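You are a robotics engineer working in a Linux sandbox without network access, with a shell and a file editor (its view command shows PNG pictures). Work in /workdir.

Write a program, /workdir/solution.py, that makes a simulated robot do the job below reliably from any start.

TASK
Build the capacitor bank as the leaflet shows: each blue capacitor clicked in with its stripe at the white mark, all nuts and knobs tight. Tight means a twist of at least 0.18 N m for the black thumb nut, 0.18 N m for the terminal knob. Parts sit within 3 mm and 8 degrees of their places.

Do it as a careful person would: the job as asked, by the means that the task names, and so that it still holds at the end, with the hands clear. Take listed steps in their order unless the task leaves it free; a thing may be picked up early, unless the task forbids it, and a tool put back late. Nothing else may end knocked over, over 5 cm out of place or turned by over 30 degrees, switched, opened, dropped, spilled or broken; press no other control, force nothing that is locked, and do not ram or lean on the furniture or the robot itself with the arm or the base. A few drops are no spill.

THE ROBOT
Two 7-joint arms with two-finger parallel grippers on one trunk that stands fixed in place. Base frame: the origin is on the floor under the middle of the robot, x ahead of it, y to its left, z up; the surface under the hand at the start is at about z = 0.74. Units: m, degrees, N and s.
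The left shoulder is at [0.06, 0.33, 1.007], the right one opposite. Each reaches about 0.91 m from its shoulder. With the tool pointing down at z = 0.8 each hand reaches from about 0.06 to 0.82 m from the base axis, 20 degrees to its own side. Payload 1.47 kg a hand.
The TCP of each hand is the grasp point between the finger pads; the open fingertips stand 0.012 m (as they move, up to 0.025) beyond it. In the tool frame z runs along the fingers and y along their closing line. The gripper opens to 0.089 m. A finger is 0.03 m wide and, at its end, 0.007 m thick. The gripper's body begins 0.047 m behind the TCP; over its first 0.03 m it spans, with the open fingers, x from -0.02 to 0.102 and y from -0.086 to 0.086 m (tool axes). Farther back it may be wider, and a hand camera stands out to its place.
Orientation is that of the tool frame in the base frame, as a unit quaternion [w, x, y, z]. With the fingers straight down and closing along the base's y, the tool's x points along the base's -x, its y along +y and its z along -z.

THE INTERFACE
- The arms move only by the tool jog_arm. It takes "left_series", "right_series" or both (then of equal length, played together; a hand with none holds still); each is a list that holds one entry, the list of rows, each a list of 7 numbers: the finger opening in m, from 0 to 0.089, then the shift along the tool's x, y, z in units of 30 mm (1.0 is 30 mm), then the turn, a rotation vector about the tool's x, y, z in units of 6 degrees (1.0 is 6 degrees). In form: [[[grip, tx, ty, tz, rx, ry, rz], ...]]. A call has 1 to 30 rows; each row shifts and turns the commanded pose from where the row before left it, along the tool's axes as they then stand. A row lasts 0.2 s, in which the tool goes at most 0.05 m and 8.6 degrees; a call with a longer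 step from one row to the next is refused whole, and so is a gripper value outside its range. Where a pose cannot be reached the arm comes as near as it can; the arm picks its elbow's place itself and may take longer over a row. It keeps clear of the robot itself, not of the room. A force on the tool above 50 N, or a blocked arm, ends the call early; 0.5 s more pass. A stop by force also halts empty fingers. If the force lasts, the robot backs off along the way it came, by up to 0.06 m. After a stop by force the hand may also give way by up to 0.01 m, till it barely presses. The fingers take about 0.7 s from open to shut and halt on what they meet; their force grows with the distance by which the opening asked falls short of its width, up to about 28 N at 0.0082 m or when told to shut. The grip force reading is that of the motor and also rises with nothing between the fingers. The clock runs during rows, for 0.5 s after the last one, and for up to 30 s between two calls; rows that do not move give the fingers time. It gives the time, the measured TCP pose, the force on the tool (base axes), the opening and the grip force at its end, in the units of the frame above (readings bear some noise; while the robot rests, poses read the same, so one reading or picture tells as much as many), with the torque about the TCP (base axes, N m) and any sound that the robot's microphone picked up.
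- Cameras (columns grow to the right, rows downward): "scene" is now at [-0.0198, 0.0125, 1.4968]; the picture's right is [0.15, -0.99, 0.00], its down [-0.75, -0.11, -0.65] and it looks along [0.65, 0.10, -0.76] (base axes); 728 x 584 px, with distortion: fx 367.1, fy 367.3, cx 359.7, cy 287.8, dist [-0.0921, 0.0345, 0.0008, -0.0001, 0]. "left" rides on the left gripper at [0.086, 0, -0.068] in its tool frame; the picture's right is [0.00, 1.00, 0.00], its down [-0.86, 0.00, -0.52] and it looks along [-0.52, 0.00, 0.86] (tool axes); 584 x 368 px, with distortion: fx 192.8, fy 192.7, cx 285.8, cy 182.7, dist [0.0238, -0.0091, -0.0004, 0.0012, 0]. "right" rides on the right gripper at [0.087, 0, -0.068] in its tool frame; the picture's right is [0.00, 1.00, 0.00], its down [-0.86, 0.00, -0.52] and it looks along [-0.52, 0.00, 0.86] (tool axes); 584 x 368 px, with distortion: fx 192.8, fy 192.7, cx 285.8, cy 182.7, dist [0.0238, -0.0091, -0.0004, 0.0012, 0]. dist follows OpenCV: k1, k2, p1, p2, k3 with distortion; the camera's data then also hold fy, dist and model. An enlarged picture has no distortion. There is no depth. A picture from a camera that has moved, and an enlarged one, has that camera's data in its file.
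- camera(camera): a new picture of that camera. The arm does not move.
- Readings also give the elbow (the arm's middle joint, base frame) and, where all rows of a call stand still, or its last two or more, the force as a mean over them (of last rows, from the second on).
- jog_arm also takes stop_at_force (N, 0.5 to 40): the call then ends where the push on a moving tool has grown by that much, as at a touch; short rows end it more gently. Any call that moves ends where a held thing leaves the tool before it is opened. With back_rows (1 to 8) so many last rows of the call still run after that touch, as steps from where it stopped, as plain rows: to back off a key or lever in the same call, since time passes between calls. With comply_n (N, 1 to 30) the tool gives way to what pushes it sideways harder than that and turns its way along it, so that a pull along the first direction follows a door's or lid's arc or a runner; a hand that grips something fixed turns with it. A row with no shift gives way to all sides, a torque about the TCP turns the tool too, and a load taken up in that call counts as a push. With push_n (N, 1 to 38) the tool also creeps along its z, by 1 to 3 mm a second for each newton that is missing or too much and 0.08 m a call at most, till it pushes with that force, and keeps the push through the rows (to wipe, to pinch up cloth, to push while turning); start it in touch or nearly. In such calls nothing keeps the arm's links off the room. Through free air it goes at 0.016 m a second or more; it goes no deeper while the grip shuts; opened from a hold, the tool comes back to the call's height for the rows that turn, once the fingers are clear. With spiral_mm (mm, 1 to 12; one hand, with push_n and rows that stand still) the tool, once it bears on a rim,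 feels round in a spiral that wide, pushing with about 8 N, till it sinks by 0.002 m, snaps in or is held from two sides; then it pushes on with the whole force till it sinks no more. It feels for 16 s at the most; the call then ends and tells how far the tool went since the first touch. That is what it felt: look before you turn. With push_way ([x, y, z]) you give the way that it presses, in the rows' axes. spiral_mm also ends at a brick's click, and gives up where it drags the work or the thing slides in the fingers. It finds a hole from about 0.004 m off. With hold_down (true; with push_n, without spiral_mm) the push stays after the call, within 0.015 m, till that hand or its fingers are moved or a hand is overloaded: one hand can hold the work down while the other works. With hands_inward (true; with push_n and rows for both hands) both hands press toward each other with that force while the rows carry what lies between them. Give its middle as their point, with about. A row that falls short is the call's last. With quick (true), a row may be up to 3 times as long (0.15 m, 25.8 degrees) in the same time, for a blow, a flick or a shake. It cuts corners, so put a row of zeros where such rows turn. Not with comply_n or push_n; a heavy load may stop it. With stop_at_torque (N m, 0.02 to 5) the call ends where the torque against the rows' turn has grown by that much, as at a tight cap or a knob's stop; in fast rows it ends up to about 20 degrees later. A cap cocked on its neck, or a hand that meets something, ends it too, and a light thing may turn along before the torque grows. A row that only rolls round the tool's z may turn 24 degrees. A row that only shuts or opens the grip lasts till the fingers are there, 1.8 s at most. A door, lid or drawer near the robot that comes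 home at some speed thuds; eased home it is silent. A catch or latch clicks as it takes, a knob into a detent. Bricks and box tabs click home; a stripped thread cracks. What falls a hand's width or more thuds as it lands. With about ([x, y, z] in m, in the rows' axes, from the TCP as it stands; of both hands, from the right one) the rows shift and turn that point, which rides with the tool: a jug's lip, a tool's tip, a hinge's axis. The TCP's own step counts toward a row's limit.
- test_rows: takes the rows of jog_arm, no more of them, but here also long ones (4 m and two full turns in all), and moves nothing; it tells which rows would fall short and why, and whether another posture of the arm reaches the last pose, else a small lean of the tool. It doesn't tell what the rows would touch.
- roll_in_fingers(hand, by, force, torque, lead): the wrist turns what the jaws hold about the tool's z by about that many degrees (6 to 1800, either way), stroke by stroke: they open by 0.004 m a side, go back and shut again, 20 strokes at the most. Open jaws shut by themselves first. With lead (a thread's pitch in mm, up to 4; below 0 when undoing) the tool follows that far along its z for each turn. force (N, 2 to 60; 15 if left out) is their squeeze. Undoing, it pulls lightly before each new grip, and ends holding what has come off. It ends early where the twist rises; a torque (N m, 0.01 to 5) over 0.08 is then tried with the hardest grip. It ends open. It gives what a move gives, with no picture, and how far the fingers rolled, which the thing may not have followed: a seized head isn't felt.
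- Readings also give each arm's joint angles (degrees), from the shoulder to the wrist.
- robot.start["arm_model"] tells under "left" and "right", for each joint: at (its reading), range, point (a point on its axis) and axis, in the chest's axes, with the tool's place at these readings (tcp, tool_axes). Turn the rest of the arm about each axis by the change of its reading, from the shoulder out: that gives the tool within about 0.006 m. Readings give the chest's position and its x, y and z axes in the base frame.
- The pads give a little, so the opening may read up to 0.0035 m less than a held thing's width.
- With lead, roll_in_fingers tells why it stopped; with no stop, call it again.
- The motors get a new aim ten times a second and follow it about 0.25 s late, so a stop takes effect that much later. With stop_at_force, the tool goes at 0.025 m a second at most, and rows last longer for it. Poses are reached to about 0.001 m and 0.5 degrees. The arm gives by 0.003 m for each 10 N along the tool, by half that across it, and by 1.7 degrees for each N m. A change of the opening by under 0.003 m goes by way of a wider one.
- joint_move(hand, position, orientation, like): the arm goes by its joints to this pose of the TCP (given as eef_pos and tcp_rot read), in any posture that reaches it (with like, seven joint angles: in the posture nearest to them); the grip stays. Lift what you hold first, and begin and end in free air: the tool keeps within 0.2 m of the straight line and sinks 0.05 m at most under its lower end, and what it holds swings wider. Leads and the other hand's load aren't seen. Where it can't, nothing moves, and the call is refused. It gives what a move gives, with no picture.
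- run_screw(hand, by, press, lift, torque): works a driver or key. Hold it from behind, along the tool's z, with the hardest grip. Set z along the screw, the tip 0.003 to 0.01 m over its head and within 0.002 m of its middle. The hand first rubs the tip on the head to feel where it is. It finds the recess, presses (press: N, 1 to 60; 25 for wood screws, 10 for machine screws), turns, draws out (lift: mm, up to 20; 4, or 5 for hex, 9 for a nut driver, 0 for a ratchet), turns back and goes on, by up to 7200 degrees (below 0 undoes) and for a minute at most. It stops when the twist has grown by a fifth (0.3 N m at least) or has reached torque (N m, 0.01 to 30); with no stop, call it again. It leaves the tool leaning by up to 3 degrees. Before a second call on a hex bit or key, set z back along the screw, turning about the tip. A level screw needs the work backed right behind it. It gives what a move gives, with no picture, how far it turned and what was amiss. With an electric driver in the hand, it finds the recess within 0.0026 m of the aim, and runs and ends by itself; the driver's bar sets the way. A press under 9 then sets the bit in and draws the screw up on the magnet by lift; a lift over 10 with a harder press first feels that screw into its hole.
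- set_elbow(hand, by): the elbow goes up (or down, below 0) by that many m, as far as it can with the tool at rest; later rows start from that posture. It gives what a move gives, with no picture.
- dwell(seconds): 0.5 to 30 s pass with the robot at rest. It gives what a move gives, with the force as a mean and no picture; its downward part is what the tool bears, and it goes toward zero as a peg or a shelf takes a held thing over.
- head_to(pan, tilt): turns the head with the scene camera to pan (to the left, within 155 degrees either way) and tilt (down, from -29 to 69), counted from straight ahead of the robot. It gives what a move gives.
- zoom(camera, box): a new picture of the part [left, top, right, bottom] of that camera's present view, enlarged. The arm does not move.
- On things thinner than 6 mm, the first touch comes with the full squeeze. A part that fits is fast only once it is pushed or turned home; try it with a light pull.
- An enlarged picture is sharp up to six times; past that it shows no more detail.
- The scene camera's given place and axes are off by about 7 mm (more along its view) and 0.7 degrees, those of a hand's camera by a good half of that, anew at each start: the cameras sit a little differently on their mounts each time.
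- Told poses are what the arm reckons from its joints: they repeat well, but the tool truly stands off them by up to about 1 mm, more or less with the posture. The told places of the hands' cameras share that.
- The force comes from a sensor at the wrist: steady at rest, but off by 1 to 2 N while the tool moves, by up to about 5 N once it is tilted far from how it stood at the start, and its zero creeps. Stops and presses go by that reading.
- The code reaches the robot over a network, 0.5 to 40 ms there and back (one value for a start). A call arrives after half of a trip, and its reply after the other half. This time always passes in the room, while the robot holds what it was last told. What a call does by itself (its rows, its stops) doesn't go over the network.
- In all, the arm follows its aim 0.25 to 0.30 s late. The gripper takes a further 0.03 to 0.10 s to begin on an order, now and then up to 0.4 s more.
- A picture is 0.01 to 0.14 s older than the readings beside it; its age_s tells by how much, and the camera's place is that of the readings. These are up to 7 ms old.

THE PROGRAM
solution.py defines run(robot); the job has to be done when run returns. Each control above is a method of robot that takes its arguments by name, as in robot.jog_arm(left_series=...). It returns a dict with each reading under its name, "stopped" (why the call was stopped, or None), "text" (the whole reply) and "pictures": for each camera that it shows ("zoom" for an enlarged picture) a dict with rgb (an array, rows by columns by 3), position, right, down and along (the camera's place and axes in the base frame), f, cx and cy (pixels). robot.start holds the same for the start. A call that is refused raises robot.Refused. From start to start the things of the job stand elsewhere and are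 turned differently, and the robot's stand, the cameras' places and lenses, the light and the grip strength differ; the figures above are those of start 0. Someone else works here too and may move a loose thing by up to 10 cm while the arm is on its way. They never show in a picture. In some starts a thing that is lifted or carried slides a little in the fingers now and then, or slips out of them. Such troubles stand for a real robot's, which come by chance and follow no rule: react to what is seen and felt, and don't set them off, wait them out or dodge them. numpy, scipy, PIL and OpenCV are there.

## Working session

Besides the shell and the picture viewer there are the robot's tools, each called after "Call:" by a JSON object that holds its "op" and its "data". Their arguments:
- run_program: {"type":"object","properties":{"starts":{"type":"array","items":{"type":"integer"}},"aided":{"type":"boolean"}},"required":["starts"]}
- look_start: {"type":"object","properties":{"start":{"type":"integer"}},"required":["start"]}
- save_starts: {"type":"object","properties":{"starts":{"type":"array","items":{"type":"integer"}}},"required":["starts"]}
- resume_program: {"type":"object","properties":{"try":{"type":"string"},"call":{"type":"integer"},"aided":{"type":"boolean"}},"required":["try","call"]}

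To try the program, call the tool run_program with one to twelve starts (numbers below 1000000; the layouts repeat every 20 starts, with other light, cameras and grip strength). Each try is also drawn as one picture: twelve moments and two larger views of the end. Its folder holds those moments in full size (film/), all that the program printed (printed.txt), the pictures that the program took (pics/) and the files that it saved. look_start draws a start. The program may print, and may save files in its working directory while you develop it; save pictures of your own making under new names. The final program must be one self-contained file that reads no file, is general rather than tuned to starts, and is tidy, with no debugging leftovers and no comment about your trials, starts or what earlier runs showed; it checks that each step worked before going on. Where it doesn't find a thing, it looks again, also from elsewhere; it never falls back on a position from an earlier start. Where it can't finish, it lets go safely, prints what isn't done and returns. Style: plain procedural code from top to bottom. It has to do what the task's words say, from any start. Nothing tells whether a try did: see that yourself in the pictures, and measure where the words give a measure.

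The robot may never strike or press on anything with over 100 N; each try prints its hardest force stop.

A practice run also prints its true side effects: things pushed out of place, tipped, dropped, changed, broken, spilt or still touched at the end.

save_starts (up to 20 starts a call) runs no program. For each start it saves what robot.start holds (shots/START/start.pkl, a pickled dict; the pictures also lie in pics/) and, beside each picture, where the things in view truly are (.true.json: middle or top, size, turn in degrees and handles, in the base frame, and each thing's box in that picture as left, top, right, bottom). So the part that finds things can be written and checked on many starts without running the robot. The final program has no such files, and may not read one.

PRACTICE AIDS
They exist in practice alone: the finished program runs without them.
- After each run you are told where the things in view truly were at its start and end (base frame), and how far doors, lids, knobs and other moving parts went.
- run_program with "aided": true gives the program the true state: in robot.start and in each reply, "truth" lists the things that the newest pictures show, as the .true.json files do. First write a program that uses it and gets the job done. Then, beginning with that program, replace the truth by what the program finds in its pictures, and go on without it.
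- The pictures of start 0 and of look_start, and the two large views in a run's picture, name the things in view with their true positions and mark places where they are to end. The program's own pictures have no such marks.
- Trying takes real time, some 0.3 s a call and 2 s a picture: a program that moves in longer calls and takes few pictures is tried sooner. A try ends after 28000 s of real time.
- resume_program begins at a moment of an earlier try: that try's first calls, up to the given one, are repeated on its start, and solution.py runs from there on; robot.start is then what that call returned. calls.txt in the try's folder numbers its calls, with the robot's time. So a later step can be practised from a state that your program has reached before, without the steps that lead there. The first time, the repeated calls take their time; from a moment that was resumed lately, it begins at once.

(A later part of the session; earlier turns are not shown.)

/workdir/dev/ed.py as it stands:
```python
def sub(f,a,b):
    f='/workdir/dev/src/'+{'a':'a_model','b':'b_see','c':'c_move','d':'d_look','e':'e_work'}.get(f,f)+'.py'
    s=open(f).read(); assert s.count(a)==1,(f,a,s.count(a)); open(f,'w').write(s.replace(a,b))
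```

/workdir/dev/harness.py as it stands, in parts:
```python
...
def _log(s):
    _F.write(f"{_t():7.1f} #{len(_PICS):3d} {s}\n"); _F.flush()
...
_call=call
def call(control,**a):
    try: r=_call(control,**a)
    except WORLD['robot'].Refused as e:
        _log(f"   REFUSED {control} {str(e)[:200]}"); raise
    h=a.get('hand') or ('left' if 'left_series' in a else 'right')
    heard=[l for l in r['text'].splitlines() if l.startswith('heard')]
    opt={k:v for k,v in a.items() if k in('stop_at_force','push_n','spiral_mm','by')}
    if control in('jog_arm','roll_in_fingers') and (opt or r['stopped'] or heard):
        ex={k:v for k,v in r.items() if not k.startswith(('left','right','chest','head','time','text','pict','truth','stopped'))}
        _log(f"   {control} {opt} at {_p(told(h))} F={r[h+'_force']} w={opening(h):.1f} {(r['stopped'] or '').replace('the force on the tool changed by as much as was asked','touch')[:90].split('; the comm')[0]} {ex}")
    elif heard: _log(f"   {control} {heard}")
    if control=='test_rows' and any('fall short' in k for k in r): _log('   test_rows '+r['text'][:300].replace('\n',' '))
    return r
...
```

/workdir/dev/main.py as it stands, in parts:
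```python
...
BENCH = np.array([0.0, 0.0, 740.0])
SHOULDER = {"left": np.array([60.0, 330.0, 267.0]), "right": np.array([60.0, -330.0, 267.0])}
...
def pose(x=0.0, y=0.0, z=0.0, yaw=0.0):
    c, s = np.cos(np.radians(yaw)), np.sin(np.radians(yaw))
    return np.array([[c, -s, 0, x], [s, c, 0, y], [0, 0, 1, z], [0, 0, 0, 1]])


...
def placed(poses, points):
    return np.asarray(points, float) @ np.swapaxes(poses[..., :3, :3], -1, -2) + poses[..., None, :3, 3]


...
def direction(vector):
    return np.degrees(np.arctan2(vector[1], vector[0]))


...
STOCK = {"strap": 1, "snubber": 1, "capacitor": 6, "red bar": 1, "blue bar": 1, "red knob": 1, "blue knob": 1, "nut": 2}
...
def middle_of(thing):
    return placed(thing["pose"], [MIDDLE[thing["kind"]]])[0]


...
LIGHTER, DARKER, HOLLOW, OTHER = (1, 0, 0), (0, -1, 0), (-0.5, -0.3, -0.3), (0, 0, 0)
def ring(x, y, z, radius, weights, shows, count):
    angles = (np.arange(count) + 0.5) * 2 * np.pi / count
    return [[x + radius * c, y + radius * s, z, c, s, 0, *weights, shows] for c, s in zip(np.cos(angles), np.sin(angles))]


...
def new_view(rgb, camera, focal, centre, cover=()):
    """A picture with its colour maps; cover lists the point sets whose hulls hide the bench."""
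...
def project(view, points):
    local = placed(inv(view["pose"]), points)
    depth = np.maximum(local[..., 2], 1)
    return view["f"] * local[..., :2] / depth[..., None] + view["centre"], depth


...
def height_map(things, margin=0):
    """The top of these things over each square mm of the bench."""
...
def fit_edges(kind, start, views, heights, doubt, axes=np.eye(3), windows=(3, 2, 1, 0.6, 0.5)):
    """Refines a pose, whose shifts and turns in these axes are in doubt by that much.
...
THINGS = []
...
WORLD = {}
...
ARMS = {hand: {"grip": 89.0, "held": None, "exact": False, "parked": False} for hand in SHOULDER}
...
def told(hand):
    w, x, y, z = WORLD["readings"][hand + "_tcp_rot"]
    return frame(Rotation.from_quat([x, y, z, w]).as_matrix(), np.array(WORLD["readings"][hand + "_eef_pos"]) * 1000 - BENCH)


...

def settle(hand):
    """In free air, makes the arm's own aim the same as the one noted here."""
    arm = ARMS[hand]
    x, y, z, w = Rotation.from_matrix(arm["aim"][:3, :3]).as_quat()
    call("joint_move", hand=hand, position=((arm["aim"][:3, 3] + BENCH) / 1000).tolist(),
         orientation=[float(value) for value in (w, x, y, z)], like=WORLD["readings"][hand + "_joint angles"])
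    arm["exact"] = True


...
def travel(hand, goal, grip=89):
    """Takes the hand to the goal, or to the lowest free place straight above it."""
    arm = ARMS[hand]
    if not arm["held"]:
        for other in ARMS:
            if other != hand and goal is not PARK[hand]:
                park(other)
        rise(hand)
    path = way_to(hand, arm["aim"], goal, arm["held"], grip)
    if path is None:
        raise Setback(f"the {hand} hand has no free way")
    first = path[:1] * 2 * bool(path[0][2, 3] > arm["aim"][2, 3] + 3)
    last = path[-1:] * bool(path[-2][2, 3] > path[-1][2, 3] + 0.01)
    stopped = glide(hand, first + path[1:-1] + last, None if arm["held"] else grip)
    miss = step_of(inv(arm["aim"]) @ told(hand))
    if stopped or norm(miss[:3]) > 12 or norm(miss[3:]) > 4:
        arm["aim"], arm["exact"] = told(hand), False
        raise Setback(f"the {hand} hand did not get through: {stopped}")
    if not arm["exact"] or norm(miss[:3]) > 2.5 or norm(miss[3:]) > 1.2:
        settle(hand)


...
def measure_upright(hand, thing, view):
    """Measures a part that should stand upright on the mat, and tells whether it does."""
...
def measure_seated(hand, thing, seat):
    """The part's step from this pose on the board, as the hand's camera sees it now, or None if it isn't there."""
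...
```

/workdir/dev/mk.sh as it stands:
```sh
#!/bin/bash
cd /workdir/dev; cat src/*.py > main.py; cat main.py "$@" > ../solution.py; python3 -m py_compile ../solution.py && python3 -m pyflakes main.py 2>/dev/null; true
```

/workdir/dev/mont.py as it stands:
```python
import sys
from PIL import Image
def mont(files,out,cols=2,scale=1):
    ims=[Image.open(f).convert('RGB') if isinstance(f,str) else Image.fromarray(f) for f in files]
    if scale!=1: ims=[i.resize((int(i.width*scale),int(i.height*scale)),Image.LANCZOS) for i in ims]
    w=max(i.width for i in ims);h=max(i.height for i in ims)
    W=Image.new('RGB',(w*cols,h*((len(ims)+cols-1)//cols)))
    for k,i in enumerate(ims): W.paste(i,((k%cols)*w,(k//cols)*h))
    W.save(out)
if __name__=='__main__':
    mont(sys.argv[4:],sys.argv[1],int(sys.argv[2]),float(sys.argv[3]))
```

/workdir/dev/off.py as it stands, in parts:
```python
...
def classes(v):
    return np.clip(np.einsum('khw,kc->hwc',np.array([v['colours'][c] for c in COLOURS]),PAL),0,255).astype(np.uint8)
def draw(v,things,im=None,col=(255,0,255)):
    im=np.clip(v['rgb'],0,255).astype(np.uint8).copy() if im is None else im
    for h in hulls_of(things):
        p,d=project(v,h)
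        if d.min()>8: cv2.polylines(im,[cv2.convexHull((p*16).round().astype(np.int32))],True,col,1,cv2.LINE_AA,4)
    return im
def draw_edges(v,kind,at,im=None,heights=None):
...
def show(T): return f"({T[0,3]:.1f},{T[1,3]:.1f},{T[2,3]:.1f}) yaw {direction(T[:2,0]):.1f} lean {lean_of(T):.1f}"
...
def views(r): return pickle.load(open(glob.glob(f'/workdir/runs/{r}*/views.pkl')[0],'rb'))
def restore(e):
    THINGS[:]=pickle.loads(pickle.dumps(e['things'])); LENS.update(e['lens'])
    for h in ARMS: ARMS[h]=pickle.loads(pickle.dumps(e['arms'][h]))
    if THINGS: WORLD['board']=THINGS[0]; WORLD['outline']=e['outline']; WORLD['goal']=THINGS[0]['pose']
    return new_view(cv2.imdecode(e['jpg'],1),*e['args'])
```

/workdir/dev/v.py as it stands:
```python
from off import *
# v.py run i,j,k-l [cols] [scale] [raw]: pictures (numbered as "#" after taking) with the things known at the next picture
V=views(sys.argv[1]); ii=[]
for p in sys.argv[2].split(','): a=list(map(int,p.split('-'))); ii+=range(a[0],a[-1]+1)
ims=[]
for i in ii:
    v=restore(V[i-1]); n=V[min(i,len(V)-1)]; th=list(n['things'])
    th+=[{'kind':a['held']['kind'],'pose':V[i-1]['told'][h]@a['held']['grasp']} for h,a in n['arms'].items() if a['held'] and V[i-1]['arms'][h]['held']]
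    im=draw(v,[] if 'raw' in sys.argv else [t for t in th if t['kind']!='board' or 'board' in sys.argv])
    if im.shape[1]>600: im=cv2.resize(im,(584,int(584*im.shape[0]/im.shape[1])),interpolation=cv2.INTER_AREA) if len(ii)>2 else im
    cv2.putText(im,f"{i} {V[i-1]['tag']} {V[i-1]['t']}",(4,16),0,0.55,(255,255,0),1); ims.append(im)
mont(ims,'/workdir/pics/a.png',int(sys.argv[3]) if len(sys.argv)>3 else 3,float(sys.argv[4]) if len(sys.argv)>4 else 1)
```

```bash
cd /workdir/dev; python3 - <<'E'
from ed import sub
sub('c','''def settle(hand):
    """In free air, makes the arm's own aim the same as the one noted here."""
    arm = ARMS[hand]
    x, y, z, w = Rotation.from_matrix(arm["aim"][:3, :3]).as_quat()
    call("joint_move", hand=hand, position=((arm["aim"][:3, 3] + BENCH) / 1000).tolist(),
         orientation=[float(value) for value in (w, x, y, z)], like=WORLD["readings"][hand + "_joint angles"])
    arm["exact"] = True
''','''def elbow_drift(hand):
    """How far the joints are from the posture with the elbow upright."""
    joints, tool = np.array(WORLD["readings"][hand + "_joint angles"]), told(hand)
    upright = -np.sign(SHOULDER[hand][1]) * direction(tool[:3, 3] - 247 * tool[:3, 2] - SHOULDER[hand])
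    return np.array([joints[0] - upright, 0, joints[2], 0, 0, 0, 0])


def settle(hand):
    """In free air, makes the arm's own aim the same as the one noted here, and brings an empty arm's elbow upright."""
    arm = ARMS[hand]
    x, y, z, w = Rotation.from_matrix(arm["aim"][:3, :3]).as_quat()
    for _ in range(5):
        like = WORLD["readings"][hand + "_joint angles"] - np.clip(elbow_drift(hand), -30, 30) * (not arm["held"])
        call("joint_move", hand=hand, position=((arm["aim"][:3, 3] + BENCH) / 1000).tolist(),
             orientation=[float(value) for value in (w, x, y, z)], like=like.tolist())
        if arm["held"] or abs(elbow_drift(hand)).max() < 15:
            break
    arm["exact"] = True
''')
sub('c','''    if not arm["exact"] or norm(miss[:3]) > 2.5 or norm(miss[3:]) > 1.2:
''','''    if not arm["exact"] or norm(miss[:3]) > 2.5 or norm(miss[3:]) > 1.2 or (not arm["held"] and abs(elbow_drift(hand)).max() > 15):
''')
s=open('harness.py').read()
s=s.replace("    elif heard: _log","""    elif control=='joint_move' and _DRIFT>15: _log(f"   joint_move {h} drift {_DRIFT:.0f} -> {abs(elbow_drift(h)).max():.0f} {r[h+'_joint angles']}")
    elif heard: _log""")
s=s.replace("    try: r=_call(control,**a)","    _DRIFT=abs(elbow_drift(a['hand'])).max() if 'hand' in a else 0\n    try: r=_call(control,**a)")
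s=s.replace("    if control=='test_rows' and","    for l in r['text'].splitlines():\n        if 'out of reach' in l: _log('   '+l[:200]+str(r[h+'_joint angles']))\n    if control=='test_rows' and")
open('harness.py','w').write(s)
E
./mk.sh harness.py
cat > l.sh <<'E'
#!/bin/bash
# l.sh run [from-time]
f=$(ls /workdir/runs/$1*/log.txt); awk -v t=${2:-0} -v u=${3:-99999} '$1+0>=t && $1+0<=u' $f | grep -v "^      [a-z]" | grep -v "work_on  ->\|set_down  ->" | sed 's/ doubt \[[^]]*\]//; s/ \[0\.[0-9]\]$//; s/stopped in row [0-9]* ([a-z]* hand): //; s/ {}$//; s/jog_arm {.stop_at_force.: \([0-9.]*\)}/jog F\1/; s/\.0\([,|)]\)/\1/g' | cut -c1-200
E
chmod +x l.sh
```

```text
(no output)
```

Call:
{"op": "run_program", "data": {"starts": [1], "aided": true}}

```text
start 1: the program ran to its end; ended at 1403 s after 789 calls; force stops 0; side effects: none; picture: runs/022_start1/film.png
truly, at the start (base frame, m): link board middle [0.533, -0.055, 0.781], turned -96.0 degrees; hold-down strap middle [0.351, -0.132, 0.745], turned -94.0 degrees; sleeved bus bar middle [0.39, 0.205, 0.757], turned -166.0 degrees; sleeved bus bar middle [0.347, -0.358, 0.757], turned 115.0 degrees; snubber capacitor middle [0.505, -0.305, 0.757], turned -73.0 degrees; link capacitor middle [0.557, 0.109, 0.765], turned -71.0 degrees; link capacitor middle [0.582, 0.245, 0.765], turned 176.0 degrees; link capacitor middle [0.732, 0.344, 0.765], turned 60.0 degrees; link capacitor middle [0.364, 0.14, 0.765], turned -5.0 degrees; link capacitor middle [0.488, 0.186, 0.765], turned 137.0 degrees; link capacitor middle [0.415, 0.347, 0.765], turned 154.0 degrees; black thumb nut middle [0.613, -0.26, 0.748], turned -163.0 degrees; terminal knob middle [0.772, -0.317, 0.751], turned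 -161.0 degrees; black thumb nut middle [0.669, -0.372, 0.748], turned 48.0 degrees; terminal knob middle [0.439, -0.345, 0.751], turned -69.0 degrees; leaflet middle [0.824, -0.033, 0.873], turned -92.0 degrees
truly, at the end (base frame, m): link board middle [0.534, -0.055, 0.781], turned -97.0 degrees; hold-down strap middle [0.56, -0.059, 0.809], turned -96.0 degrees; sleeved bus bar middle [0.39, 0.205, 0.757], turned -166.0 degrees; sleeved bus bar middle [0.347, -0.358, 0.757], turned 115.0 degrees; snubber capacitor middle [0.505, -0.305, 0.757], turned -73.0 degrees; link capacitor middle [0.597, -0.01, 0.779], turned -97.0 degrees; link capacitor middle [0.535, -0.003, 0.779], turned -97.0 degrees; link capacitor middle [0.523, -0.106, 0.779], turned -96.0 degrees; link capacitor middle [0.585, -0.113, 0.779], turned -97.0 degrees; link capacitor middle [0.591, -0.062, 0.779], turned -97.0 degrees; link capacitor middle [0.529, -0.055, 0.779], turned -96.0 degrees; black thumb nut middle [0.57, 0.033, 0.828], turned 38.0 degrees; terminal knob middle [0.772, -0.317, 0.751], turned -161.0 degrees; black thumb nut middle [0.567, 0.032, 0.844], turned 167.0 degrees; terminal knob middle [0.439, -0.345, 0.751], turned -69.0 degrees
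Setback: the nut is not on its stud
Setback: the nut does not go in
Setback: the nut does not go in
Not done: nut, nut, red bar, blue bar, snubber, red knob, blue knob
sim 1402.7 pics 230
```

```bash
cd /workdir/dev; grep joint_move ../runs/022*/log.txt | head -20; ./l.sh 022 195 480 | grep -v joint_move
```

```text
    2.3 #  0    joint_move left drift 23 -> 1 [29.8, -7.3, -1.1, 115.6, -0.3, 71.6, -151.4]
   11.2 #  0    joint_move left drift 25 -> 5 [-64.9, -12.6, -4.9, 121.5, -1.2, 70.8, 0.6]
   12.5 #  0    joint_move right drift 62 -> 34 [47.9, -30.5, -25.2, 122.6, -12.5, 85.6, -153.2]
   13.7 #  0    joint_move right drift 34 -> 9 [22.9, -27.1, -6.9, 122.9, -3.1, 83.9, -162.9]
   22.5 #  0    joint_move right drift 17 -> 3 [-67.3, -12.2, -2.8, 121.0, -0.4, 71.3, 0.2]
   32.7 #  1    joint_move left drift 36 -> 18 [35.8, 42.3, 17.9, 68.1, -12.4, 71.6, -122.2]
   33.8 #  1    joint_move left drift 18 -> 7 [42.5, 41.0, 7.1, 68.7, -4.8, 70.7, -126.0]
   41.4 #  3    joint_move left drift 23 -> 8 [38.3, 20.7, -7.6, 100.6, 3.2, 58.9, 35.3]
   45.7 #  4    joint_move left drift 20 -> 10 [37.6, 46.8, -9.6, 59.4, 7.3, 74.4, 125.3]
   51.8 #  5    joint_move left drift 77 -> 54 [-16.4, -19.1, -47.2, 120.8, -14.7, 72.8, 12.4]
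   53.1 #  5    joint_move left drift 54 -> 27 [-43.7, -13.5, -24.1, 121.1, -5.7, 71.3, 4.7]
   54.3 #  5    joint_move left drift 27 -> 4 [-66.6, -12.2, -3.4, 121.2, -0.7, 71.0, 0.4]
   59.8 #  5    joint_move right drift 46 -> 25 [4.1, 32.6, 25.2, 85.6, -14.5, 65.3, 136.3]
   61.0 #  5    joint_move right drift 25 -> 6 [18.4, 30.3, 6.4, 86.1, -3.4, 64.0, 129.8]
   65.4 #  6    joint_move right drift 18 -> 2 [20.1, 7.9, 1.6, 118.2, -0.1, 54.0, 36.0]
   73.0 #  8    joint_move right drift 25 -> 10 [29.4, 31.2, 10.1, 85.0, -5.8, 64.3, -124.4]
   82.0 #  9    joint_move right drift 30 -> 5 [-65.2, -12.3, -4.6, 121.2, -1.0, 71.0, 0.4]
   92.2 # 10    joint_move right drift 39 -> 24 [26.2, 45.8, 23.7, 69.1, -17.9, 68.6, -53.6]
   93.2 # 10    joint_move right drift 24 -> 9 [35.2, 44.0, 9.1, 69.3, -6.6, 67.3, -59.1]
  133.7 # 22    joint_move right drift 26 -> 10 [48.1, 23.1, 9.9, 102.7, -4.8, 54.5, -120.0]
  196.5 # 38    jog F14 at (528.3,-55.3,50.3|82.7,179.5) F=[-0.4, 0.5, 0.3] w=34.7 touch {'heard': 'snap'}
  196.5 # 38 put_in left (0,-4,14|0,0) -> None under 14.7
  200.6 # 39 sight_board view -> True (532.5,-56.3,0|-96.4,0)share 0.73
  200.6 # 40 measure_seated left capacitor(528.7,-55.5,14.7|-96.2,0.3) (0,-4,14|0,0) -> [-0.09, 0.09, 0.21, 0.06, 0.43, -0.0] best 0.69
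  200.6 # 40 > work_on capacitor (52,-4,14|0,0)
  203.4 # 41 sight_board view False -> False (532.5,-56.3,0|-96.4,0)share 0.76
  203.4 # 42 inspect left capacitor(732.5,342.7,-0|59.9,0) 46.23 -> True  TRUTH d=[0.5, -1.3, 0.0] dyaw=-0.1 tilt=0 share 0.58
  208.7 # 42    jog F5 at (733.3,343.1,37.3|59.9,179.9) F=[-0.1, 0.5, 0.1] w=48.6 
  210.7 # 42 take left capacitor(732.5,342.7,-0|59.9,0) (0,0,36.3|0,180) 35 14 -> None w=34.7
  216.8 # 43 measure_held left -> True [-1.2, 0.5, 36.6, -0.1, 0.3, 1.0]best 0.85 TRUTH d=[-0.3, -1.9, 0.7] dyaw=-0.6 tilt=0
  216.8 # 44 sight_board view -> True (532.2,-55.8,0|-96.3,0)share 0.83
  218.4 # 44    home_in off [0.52, -0.42] miss [-0.08, 0.18, -1.14]
  220.1 # 44    jog F14 at (522.8,-106.5,51.5|-95.6,179.7) F=[-2.3, 1.2, 1.2] w=34.7 touch {'heard': 'snap'}
  220.1 # 44 put_in left (52,-4,14|0,0) -> None under 14.9
  226.5 # 45 sight_board view -> True (532.8,-55.8,0|-96.4,0)share 0.83
  226.5 # 46 measure_seated left capacitor(522.2,-107.7,14.9|-96.6,0) (52,-4,14|0,0) -> [0.14, -0.21, 0.43, 0.51, -0.3, -0.0] best 0.59
  226.5 # 46 > work_on strap (0,27,64|0,0)
  228.3 # 47 sight_board view False -> True (532.4,-55.7,0|-96.4,0)share 0.71
  239.9 # 50 measure_anyhow left strap(351,-133.7,0|-93.6,0) view -> True 
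  239.9 # 50 inspect left strap(351,-133.7,0|-93.6,0) 265.98 -> True  TRUTH d=[-0, -1.7, 0.0] dyaw=0.4 tilt=0 share 0.71 [1.2]
  246.3 # 50    jog F5 at (351.1,-133.7,25.4|-93.6,179.9) F=[0.2, 0.5, -0.2] w=53.9 
  247.2 # 50 take left strap(351,-133.7,0|-93.6,0) (0,0,25.9|0,180) 40 14 -> None w=39.9
  249.8 # 51 measure_held left -> True [0.4, 0.1, 24.9, -0, -0.2, 0.1]best 0.78 TRUTH d=[-0.5, -0.9, 0.3] dyaw=-0.2 tilt=0
  249.8 # 52 sight_board view -> True (532.1,-55.5,0|-96.3,0)share 0.74
  251.4 # 52    home_in off [-0.46, -0.36] miss [1.04, 0.54, 0.3]
  253.2 # 52    jog F5 at (559.3,-59.6,89.7|-96.2,179.8) F=[0.1, 0.2, -0.3] w=39.9 touch
  253.2 # 52 put_in left (0,27,64|0,0) -> None under 64.8
  257.4 # 53 sight_board view -> True (532.4,-55.8,0|-96.3,0)share 0.60
  257.4 # 54 measure_seated left strap(559.2,-59.2,64.8|-96.2,0.1) (0,27,64|0,0) -> [0.25, -0.21, 2.2, -0.02, -0.59, 0.04] best 0.81
  257.4 # 54 > work_on nut (-92,27,74|0,0)
  272.7 # 55 sight_board view False -> True (532,-54.2,0|-96.3,0)share 0.71
  285.4 # 58 measure_anyhow right nut(612.3,-257.6,0.7|28.1,5.6) view -> True 
  285.4 # 58 inspect right nut(612.3,-257.6,0.7|28.1,5.6) 12.51 -> True  TRUTH d=[-0.2, 1.8, 0.6] dyaw=-168.9 tilt=0 share 0.39 [1.1]
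  291.8 # 58    jog F5 at (613.3,-259.8,26.7|8.2,174.6) F=[0.3, 0.1, 0.1] w=40.3 
  293.0 # 58 take right nut(612.3,-257.6,0.7|28.1,5.6) (0,0,26.9|-20,180) 26 14 -> None w=25.2
  295.9 # 59 measure_held right -> True [0.7, -0.3, 26.7, -0.2, -0.6, -20.0]best 0.76 TRUTH d=[-1, -0.4, -0.6] dyaw=-172.4 tilt=3
  295.9 # 60 sight_board view -> True (531.8,-54,0|-96.4,0)share 0.58
  297.5 # 60    home_in off [-0.1, 0.45] miss [0, -0.55, 0.62]
  298.6 # 60    jog F3 at (569.6,35,106.6|33.5,179.3) F=[0.6, -0.1, 0.6] w=25.2 touch
  298.6 # 60 put_in right (-92,27,79.6|150,0) -> None under 79.9
  327.3 # 60    roll_in_fingers {'by': 450} at (569.7,34.9,106.1|-56.6,179.3) F=[0.7, 0.1, 0.3] w=38.1  {'fingers rolled': 450, 'strokes': 4}
  327.3 # 61 sight_board view -> True (531.3,-55.2,0|-96.3,0)share 0.40
  327.3 # 62 measure_seated right nut(568.9,34.5,74|53.6,0) (-92,27,74|150,0) -> None best 0.30
  327.3 # 62 SETBACK the nut is not on its stud
  328.9 # 62 > work_on nut (-92,27,74|0,0)
  331.9 # 63 sight_board view False -> True (532,-52.5,0|-96.3,0)share 0.71
  344.6 # 66 measure_anyhow right nut(562.8,35,83|73.4,32.1) view -> False 
  344.6 # 66 inspect right nut(562.8,35,83|73.4,32.1) 33.62 -> False  TRUTH d=[-2, -0, 2.8] dyaw=-64.6 tilt=0 share 0.71
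  344.6 # 66 > search_bench False
  354.9 # 67 discover nut(603.9,36,48.9|-51.4,37.3)
  354.9 # 67 survey  -> None {} [1.0]
  354.9 # 67 search_bench  -> None {} [1.0]
  354.9 # 67 > work_on nut (-92,27,74|0,0)
  362.7 # 68 sight_board view False -> True (532.6,-54.4,0|-96.4,0)share 0.79
  377.0 # 71 measure_anyhow left nut(561.1,36.7,82.8|128.2,48.8) view -> False 
  377.0 # 71 inspect left nut(561.1,36.7,82.8|128.2,48.8) None -> False  TRUTH d=[-2, 0.2, 1.1] dyaw=-9.8 tilt=0 share 0.79
  377.0 # 71 > search_bench False
  385.7 # 72 discover nut(646.8,39.8,16.9|100.9,99.4)
  385.7 # 72 survey  -> None {} [1.0]
  385.7 # 72 search_bench  -> None {} [1.0]
  385.7 # 72 > work_on nut (-92,27,74|0,0)
  393.4 # 73 sight_board view False -> True (532.2,-54.6,0|-96.3,0)share 0.86
  393.4 # 73 recheck lost nut(646.8,39.8,16.9|100.9,99.4)
  393.4 # 73 discover 
  393.4 # 73 inspect left nut(646.8,39.8,16.9|100.9,99.4) None -> False  TRUTH d=[70.1, 3.2, -71.4] dyaw=-37.1 tilt=0 share 0.86
  393.4 # 73 > search_bench False
  400.2 # 74 discover 
  400.2 # 74 survey  -> None {'nut': 1} [1.0]
  407.9 # 75 sight_board view -> True (532.7,-55.1,0|-96.4,0)share 0.68
  407.9 # 75 discover 
  412.4 # 76 sight_board view -> True (532.5,-54.9,0|-96.4,0)share 0.90
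  412.4 # 76 discover 
  421.0 # 77 sight_board view -> True (532.9,-54.7,0|-96.2,0)share 0.78
  421.0 # 77 discover 
  436.0 # 78 sight_board view -> True (532.2,-53.2,0|-96.4,0)share 0.70
  436.0 # 78 discover 
  441.1 # 79 sight_board view -> True (532.4,-52.4,0|-96.5,0)share 0.67
  441.1 # 79 discover nut(644.4,107.7,0|-134.8,0)
  441.1 # 79 search_bench  -> None {} [2.8]
  441.1 # 79 > work_on nut (-92,27,74|0,0)
  456.2 # 80 sight_board view False -> True (532.2,-54.3,0|-96.6,0)share 0.78
  456.2 # 80 recheck lost nut(644.4,107.7,0|-134.8,0)
  456.2 # 80 discover 
  456.2 # 80 inspect left nut(644.4,107.7,0|-134.8,0) 85.20 -> False  TRUTH d=[75.4, 72.7, -79.0] dyaw=87.2 tilt=0 share 0.78
  456.2 # 80 > search_bench False
  463.3 # 81 discover 
  463.3 # 81 survey  -> None {'nut': 1} [1.2]
  471.1 # 82 sight_board view -> True (532.6,-54.6,0|-96.3,0)share 0.65
  471.1 # 82 discover nut(535.7,82.9,0|-20.6,0)
  471.1 # 82 search_bench  -> None {} [1.5]
  471.1 # 82 > work_on nut (-92,27,74|0,0)
```

```bash
cd /workdir/dev; python3 v.py 022 48,54,56,57,58,59,61,62,64 3 1 raw
```

```text
(no output)
```

View /workdir/pics/a.png

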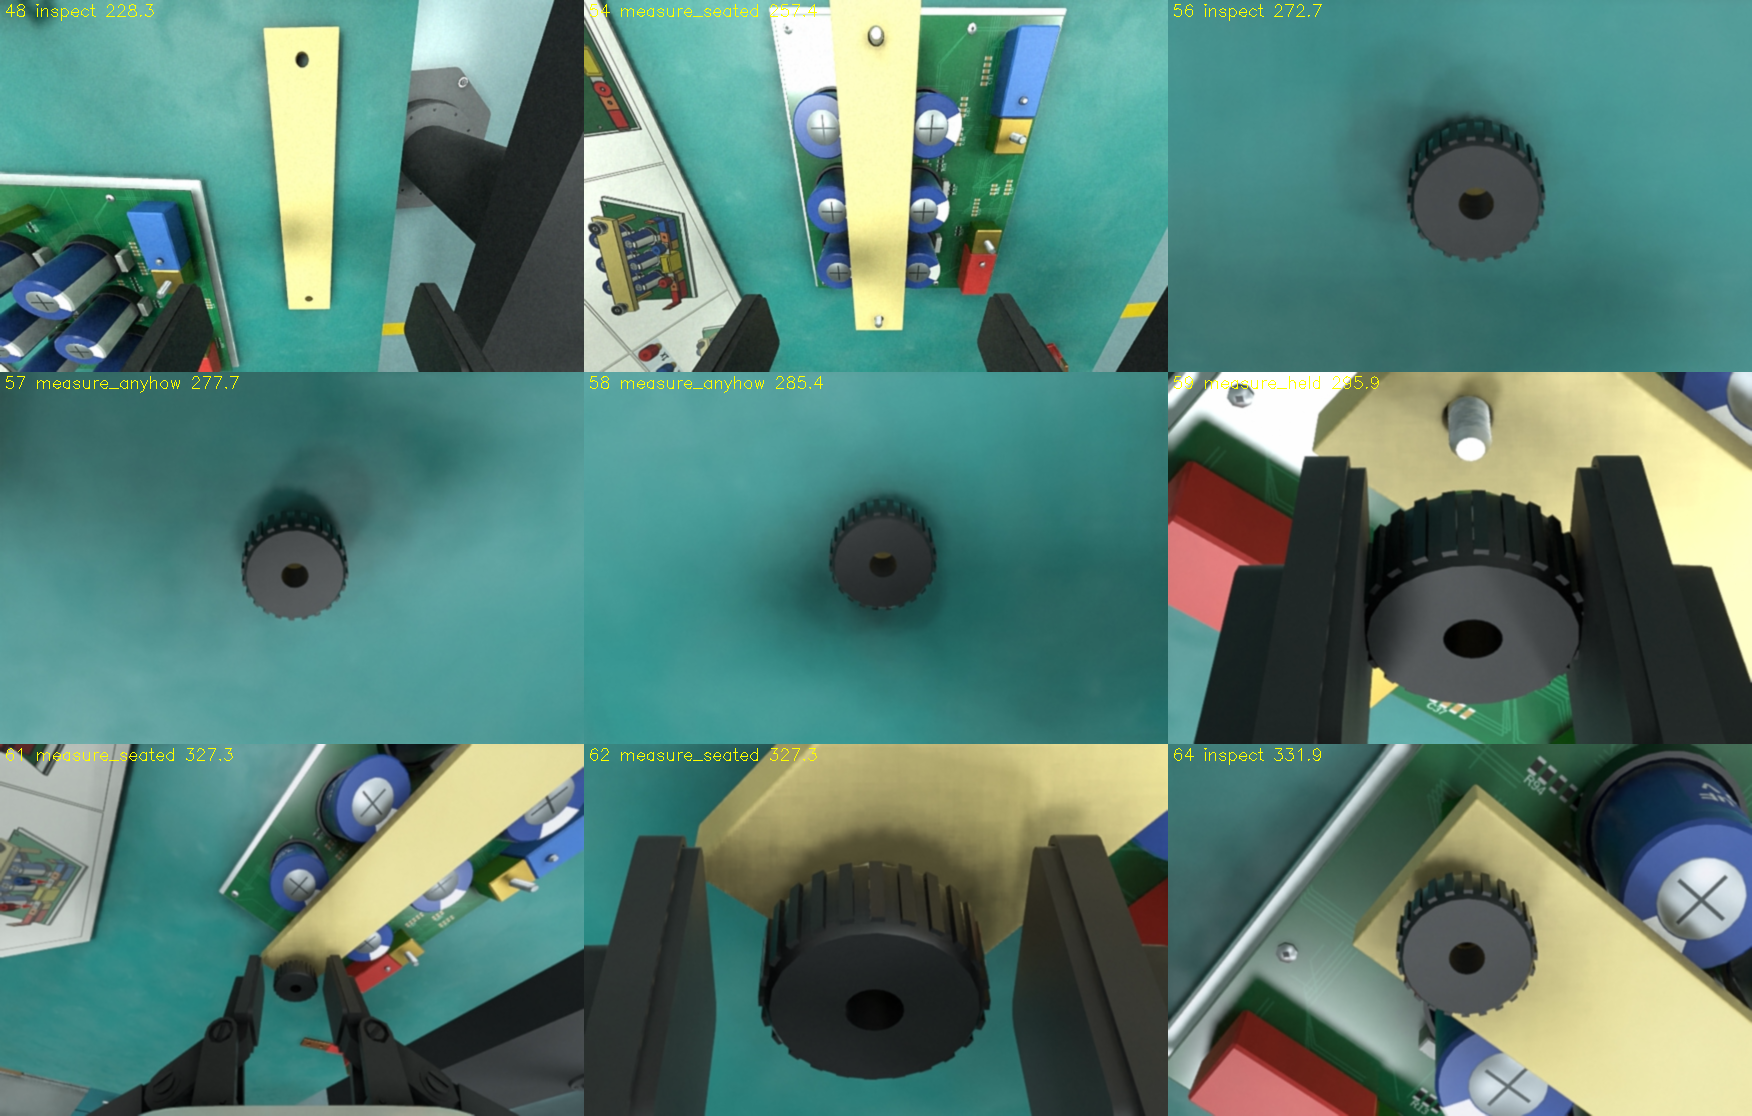

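```bash
cd /workdir/dev; cat >> off.py <<'E'
FITS=[]
def verbose():
    f,s,ag=M.fit_edges,M.search_pose,M.agreement
    def g(k,st,vs,*a,**kw):
        r=f(k,st,vs,*a,**kw); print('  fit',k,show(st),'->',show(r[0]),f'{r[1]:.2f}'); FITS.append((k,r[0],vs,a[0],r[1])); return r
    def h(k,st,vs,ms,*a,**kw):
        r=s(k,st,vs,ms,*a,**kw); print('  search',k,show(r[0]),f'{r[1]:.2f}',ag(k,r[0][None],vs,ms)[0]*1e3); return r
    M.fit_edges,M.search_pose=g,h
def replay(V,i):
    """restores picture i (1-based); look() then returns the following pictures in turn"""
    v=restore(V[i-1]); st={'i':i-1}
    def look(*a):
        e=V[st['i']]; st['e']=e; st['i']+=1; return new_view(cv2.imdecode(e['jpg'],1),*e['args'])
    st['e']=V[i-1]; M.look=look; M.told=lambda h:st['e']['told'][h]; M.go_and_face=lambda *a,**k:None
    return v
def central(v,kind=None): return min([t for t in THINGS if t['kind'] in STOCK and kind in (None,t['kind'])],key=lambda t:norm(project(v,[middle_of(t)])[0][0]-(292,184)))
def fitpics(): return [draw_edges(v,k,at,None,h) for k,at,vs,h,s in FITS for v in vs]
E
cat > t5.py <<'E'
from off import *
V=views('022'); verbose(); ims=[]
for i in (48,56):
    v=replay(V,i); t=central(v); print(i,t['kind'],measure_upright('left',t,v)); ims.append(draw(v,[t],classes(v)))
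v=replay(V,61); t=THINGS[-1]; print(measure_seated('right',t,pose(-92,27,74,150)))
mont(ims+fitpics(),'/workdir/pics/a.png',3,1)
E
python3 t5.py
```

```text
  search strap (347.8,-137.9,0.0) yaw -92.8 lean 0.0 0.94 [281.94]
  search strap (352.8,-132.3,35.0) yaw -95.3 lean 162.6 0.94 [338.41]
  fit strap (347.8,-137.9,0.0) yaw -92.8 lean 0.0 -> (349.8,-137.2,0.0) yaw -92.5 lean 0.0 0.10
48 strap False
  search nut (612.5,-258.4,0.0) yaw 30.5 lean 0.0 0.86 [15.14]
  search nut (605.2,-255.4,10.1) yaw 66.6 lean 67.5 0.91 [16.27]
56 nut False
  fit board (531.8,-54.0,0.0) yaw -96.4 lean 0.0 -> (531.1,-54.7,-0.3) yaw -96.2 lean 0.0 0.35
  search board (532.8,-51.6,0.0) yaw -96.6 lean 0.0 0.23 [461.82]
  fit board (532.8,-51.6,0.0) yaw -96.6 lean 0.0 -> (532.0,-52.8,0.2) yaw -96.2 lean 0.0 0.62
  fit nut (568.9,35.7,74.0) yaw 53.8 lean 0.0 -> (568.7,35.6,73.8) yaw 53.8 lean 0.2 0.06
  fit nut (568.9,35.7,77.0) yaw 53.8 lean 0.0 -> (568.6,35.8,79.4) yaw 53.8 lean 0.6 0.54
  fit nut (568.9,35.7,80.0) yaw 53.8 lean 0.0 -> (568.7,35.7,79.5) yaw 53.8 lean 0.6 0.56
[-0.13  0.16  5.54  0.48 -0.36 -0.  ]
```

View /workdir/pics/a.png

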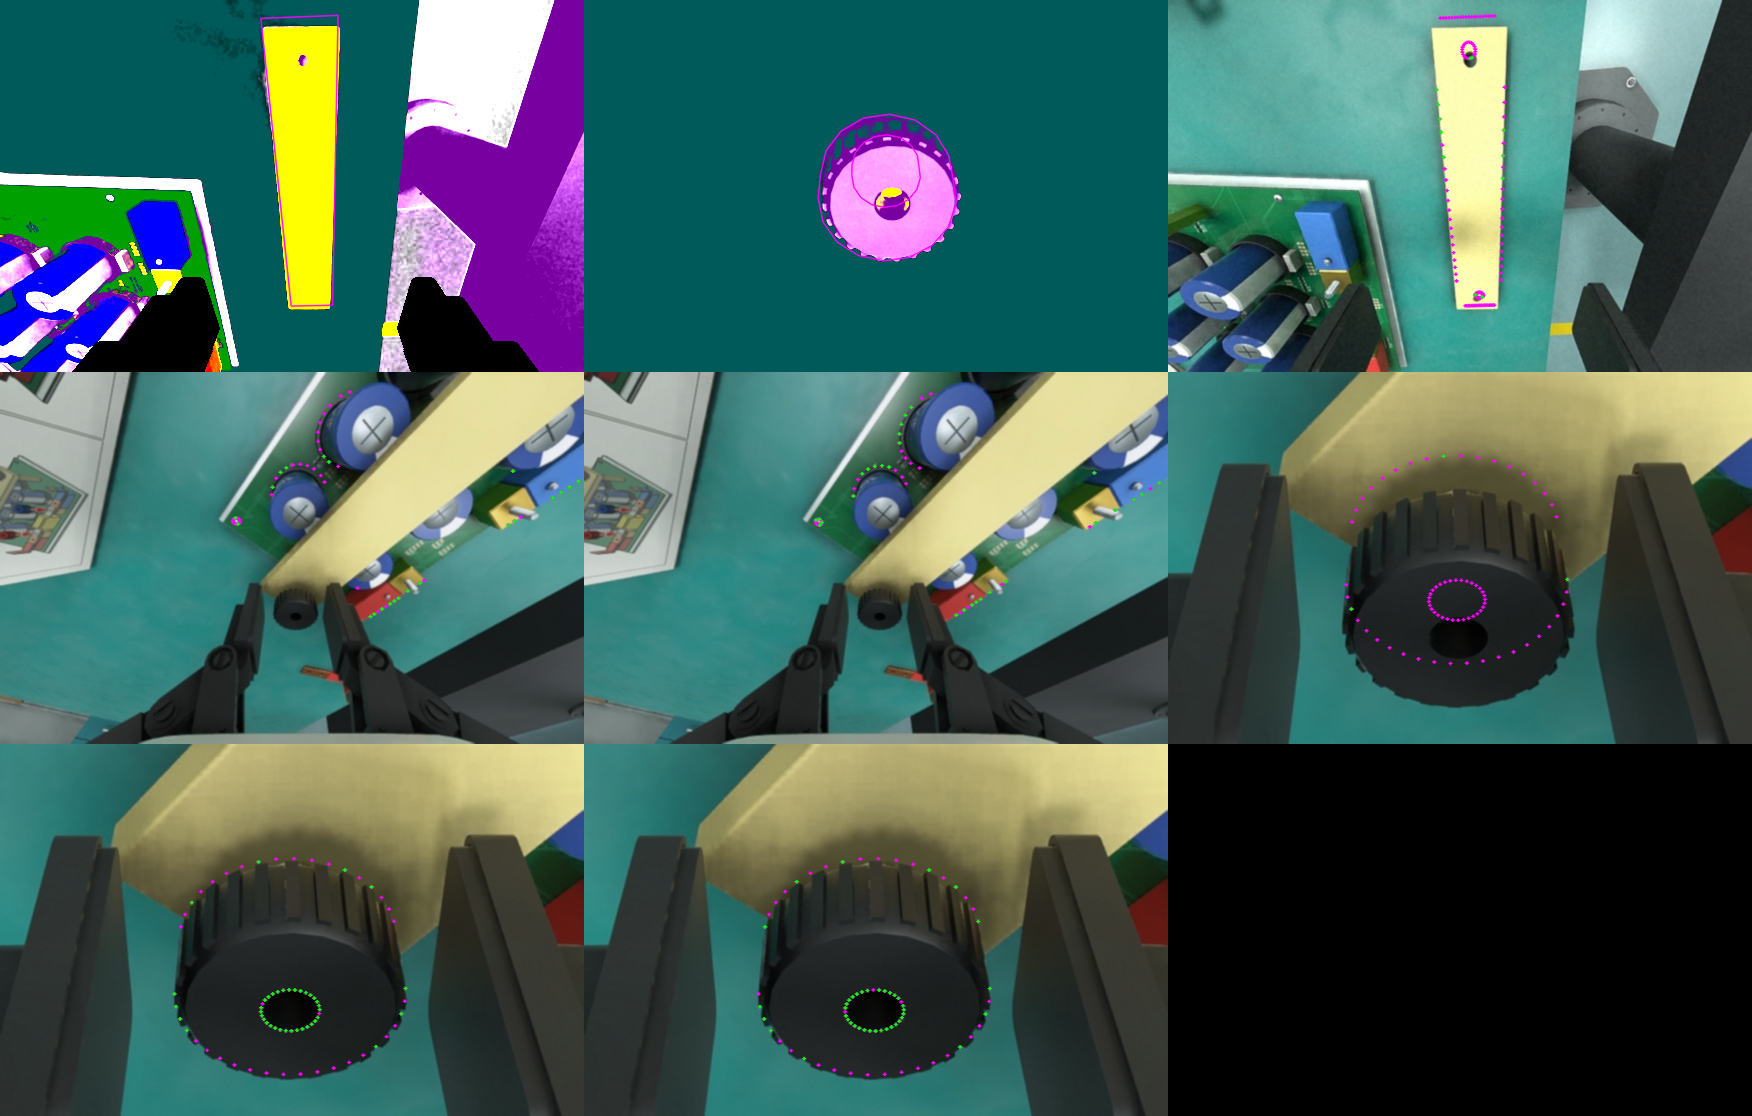

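```bash
cd /workdir/dev; cat > t5.py <<'E'
from off import *
V=views('022'); ims=[]
for i,rs in ((59,(11.5,12,12.5)),(62,(11.5,12,12.5)),(56,(11.5,12,12.5))):
    v=replay(V,i); v['open'][:]=1
    if i==59: at=V[i-1]['told']['right']@V[i]['arms']['right']['held']['grasp']
    elif i==62: at=pose(568.7,35.7,79.5)
    else: at=pose(612.5,-258.4,0)
    at=fit_edges('nut',at,[v],height_map([]),(2,2,0.5,.3,.3,.01))[0]
    im=np.clip(v['rgb']*1.8,0,255).astype(np.uint8); im=cv2.resize(im,None,fx=2,fy=2)
    for r,c in zip(rs,((255,0,0),(0,255,0),(0,0,255))):
        for u in project(v,placed(at,np.array(ring(0,0,16,r,OTHER,0,40))[:,:3]))[0]: cv2.circle(im,(int(u[0]*2+1),int(u[1]*2+1)),1,c,-1)
    ims.append(im[180:,300:900])
mont(ims,'/workdir/pics/a.png',3,1)
E
python3 t5.py
```

```text
(no output)
```

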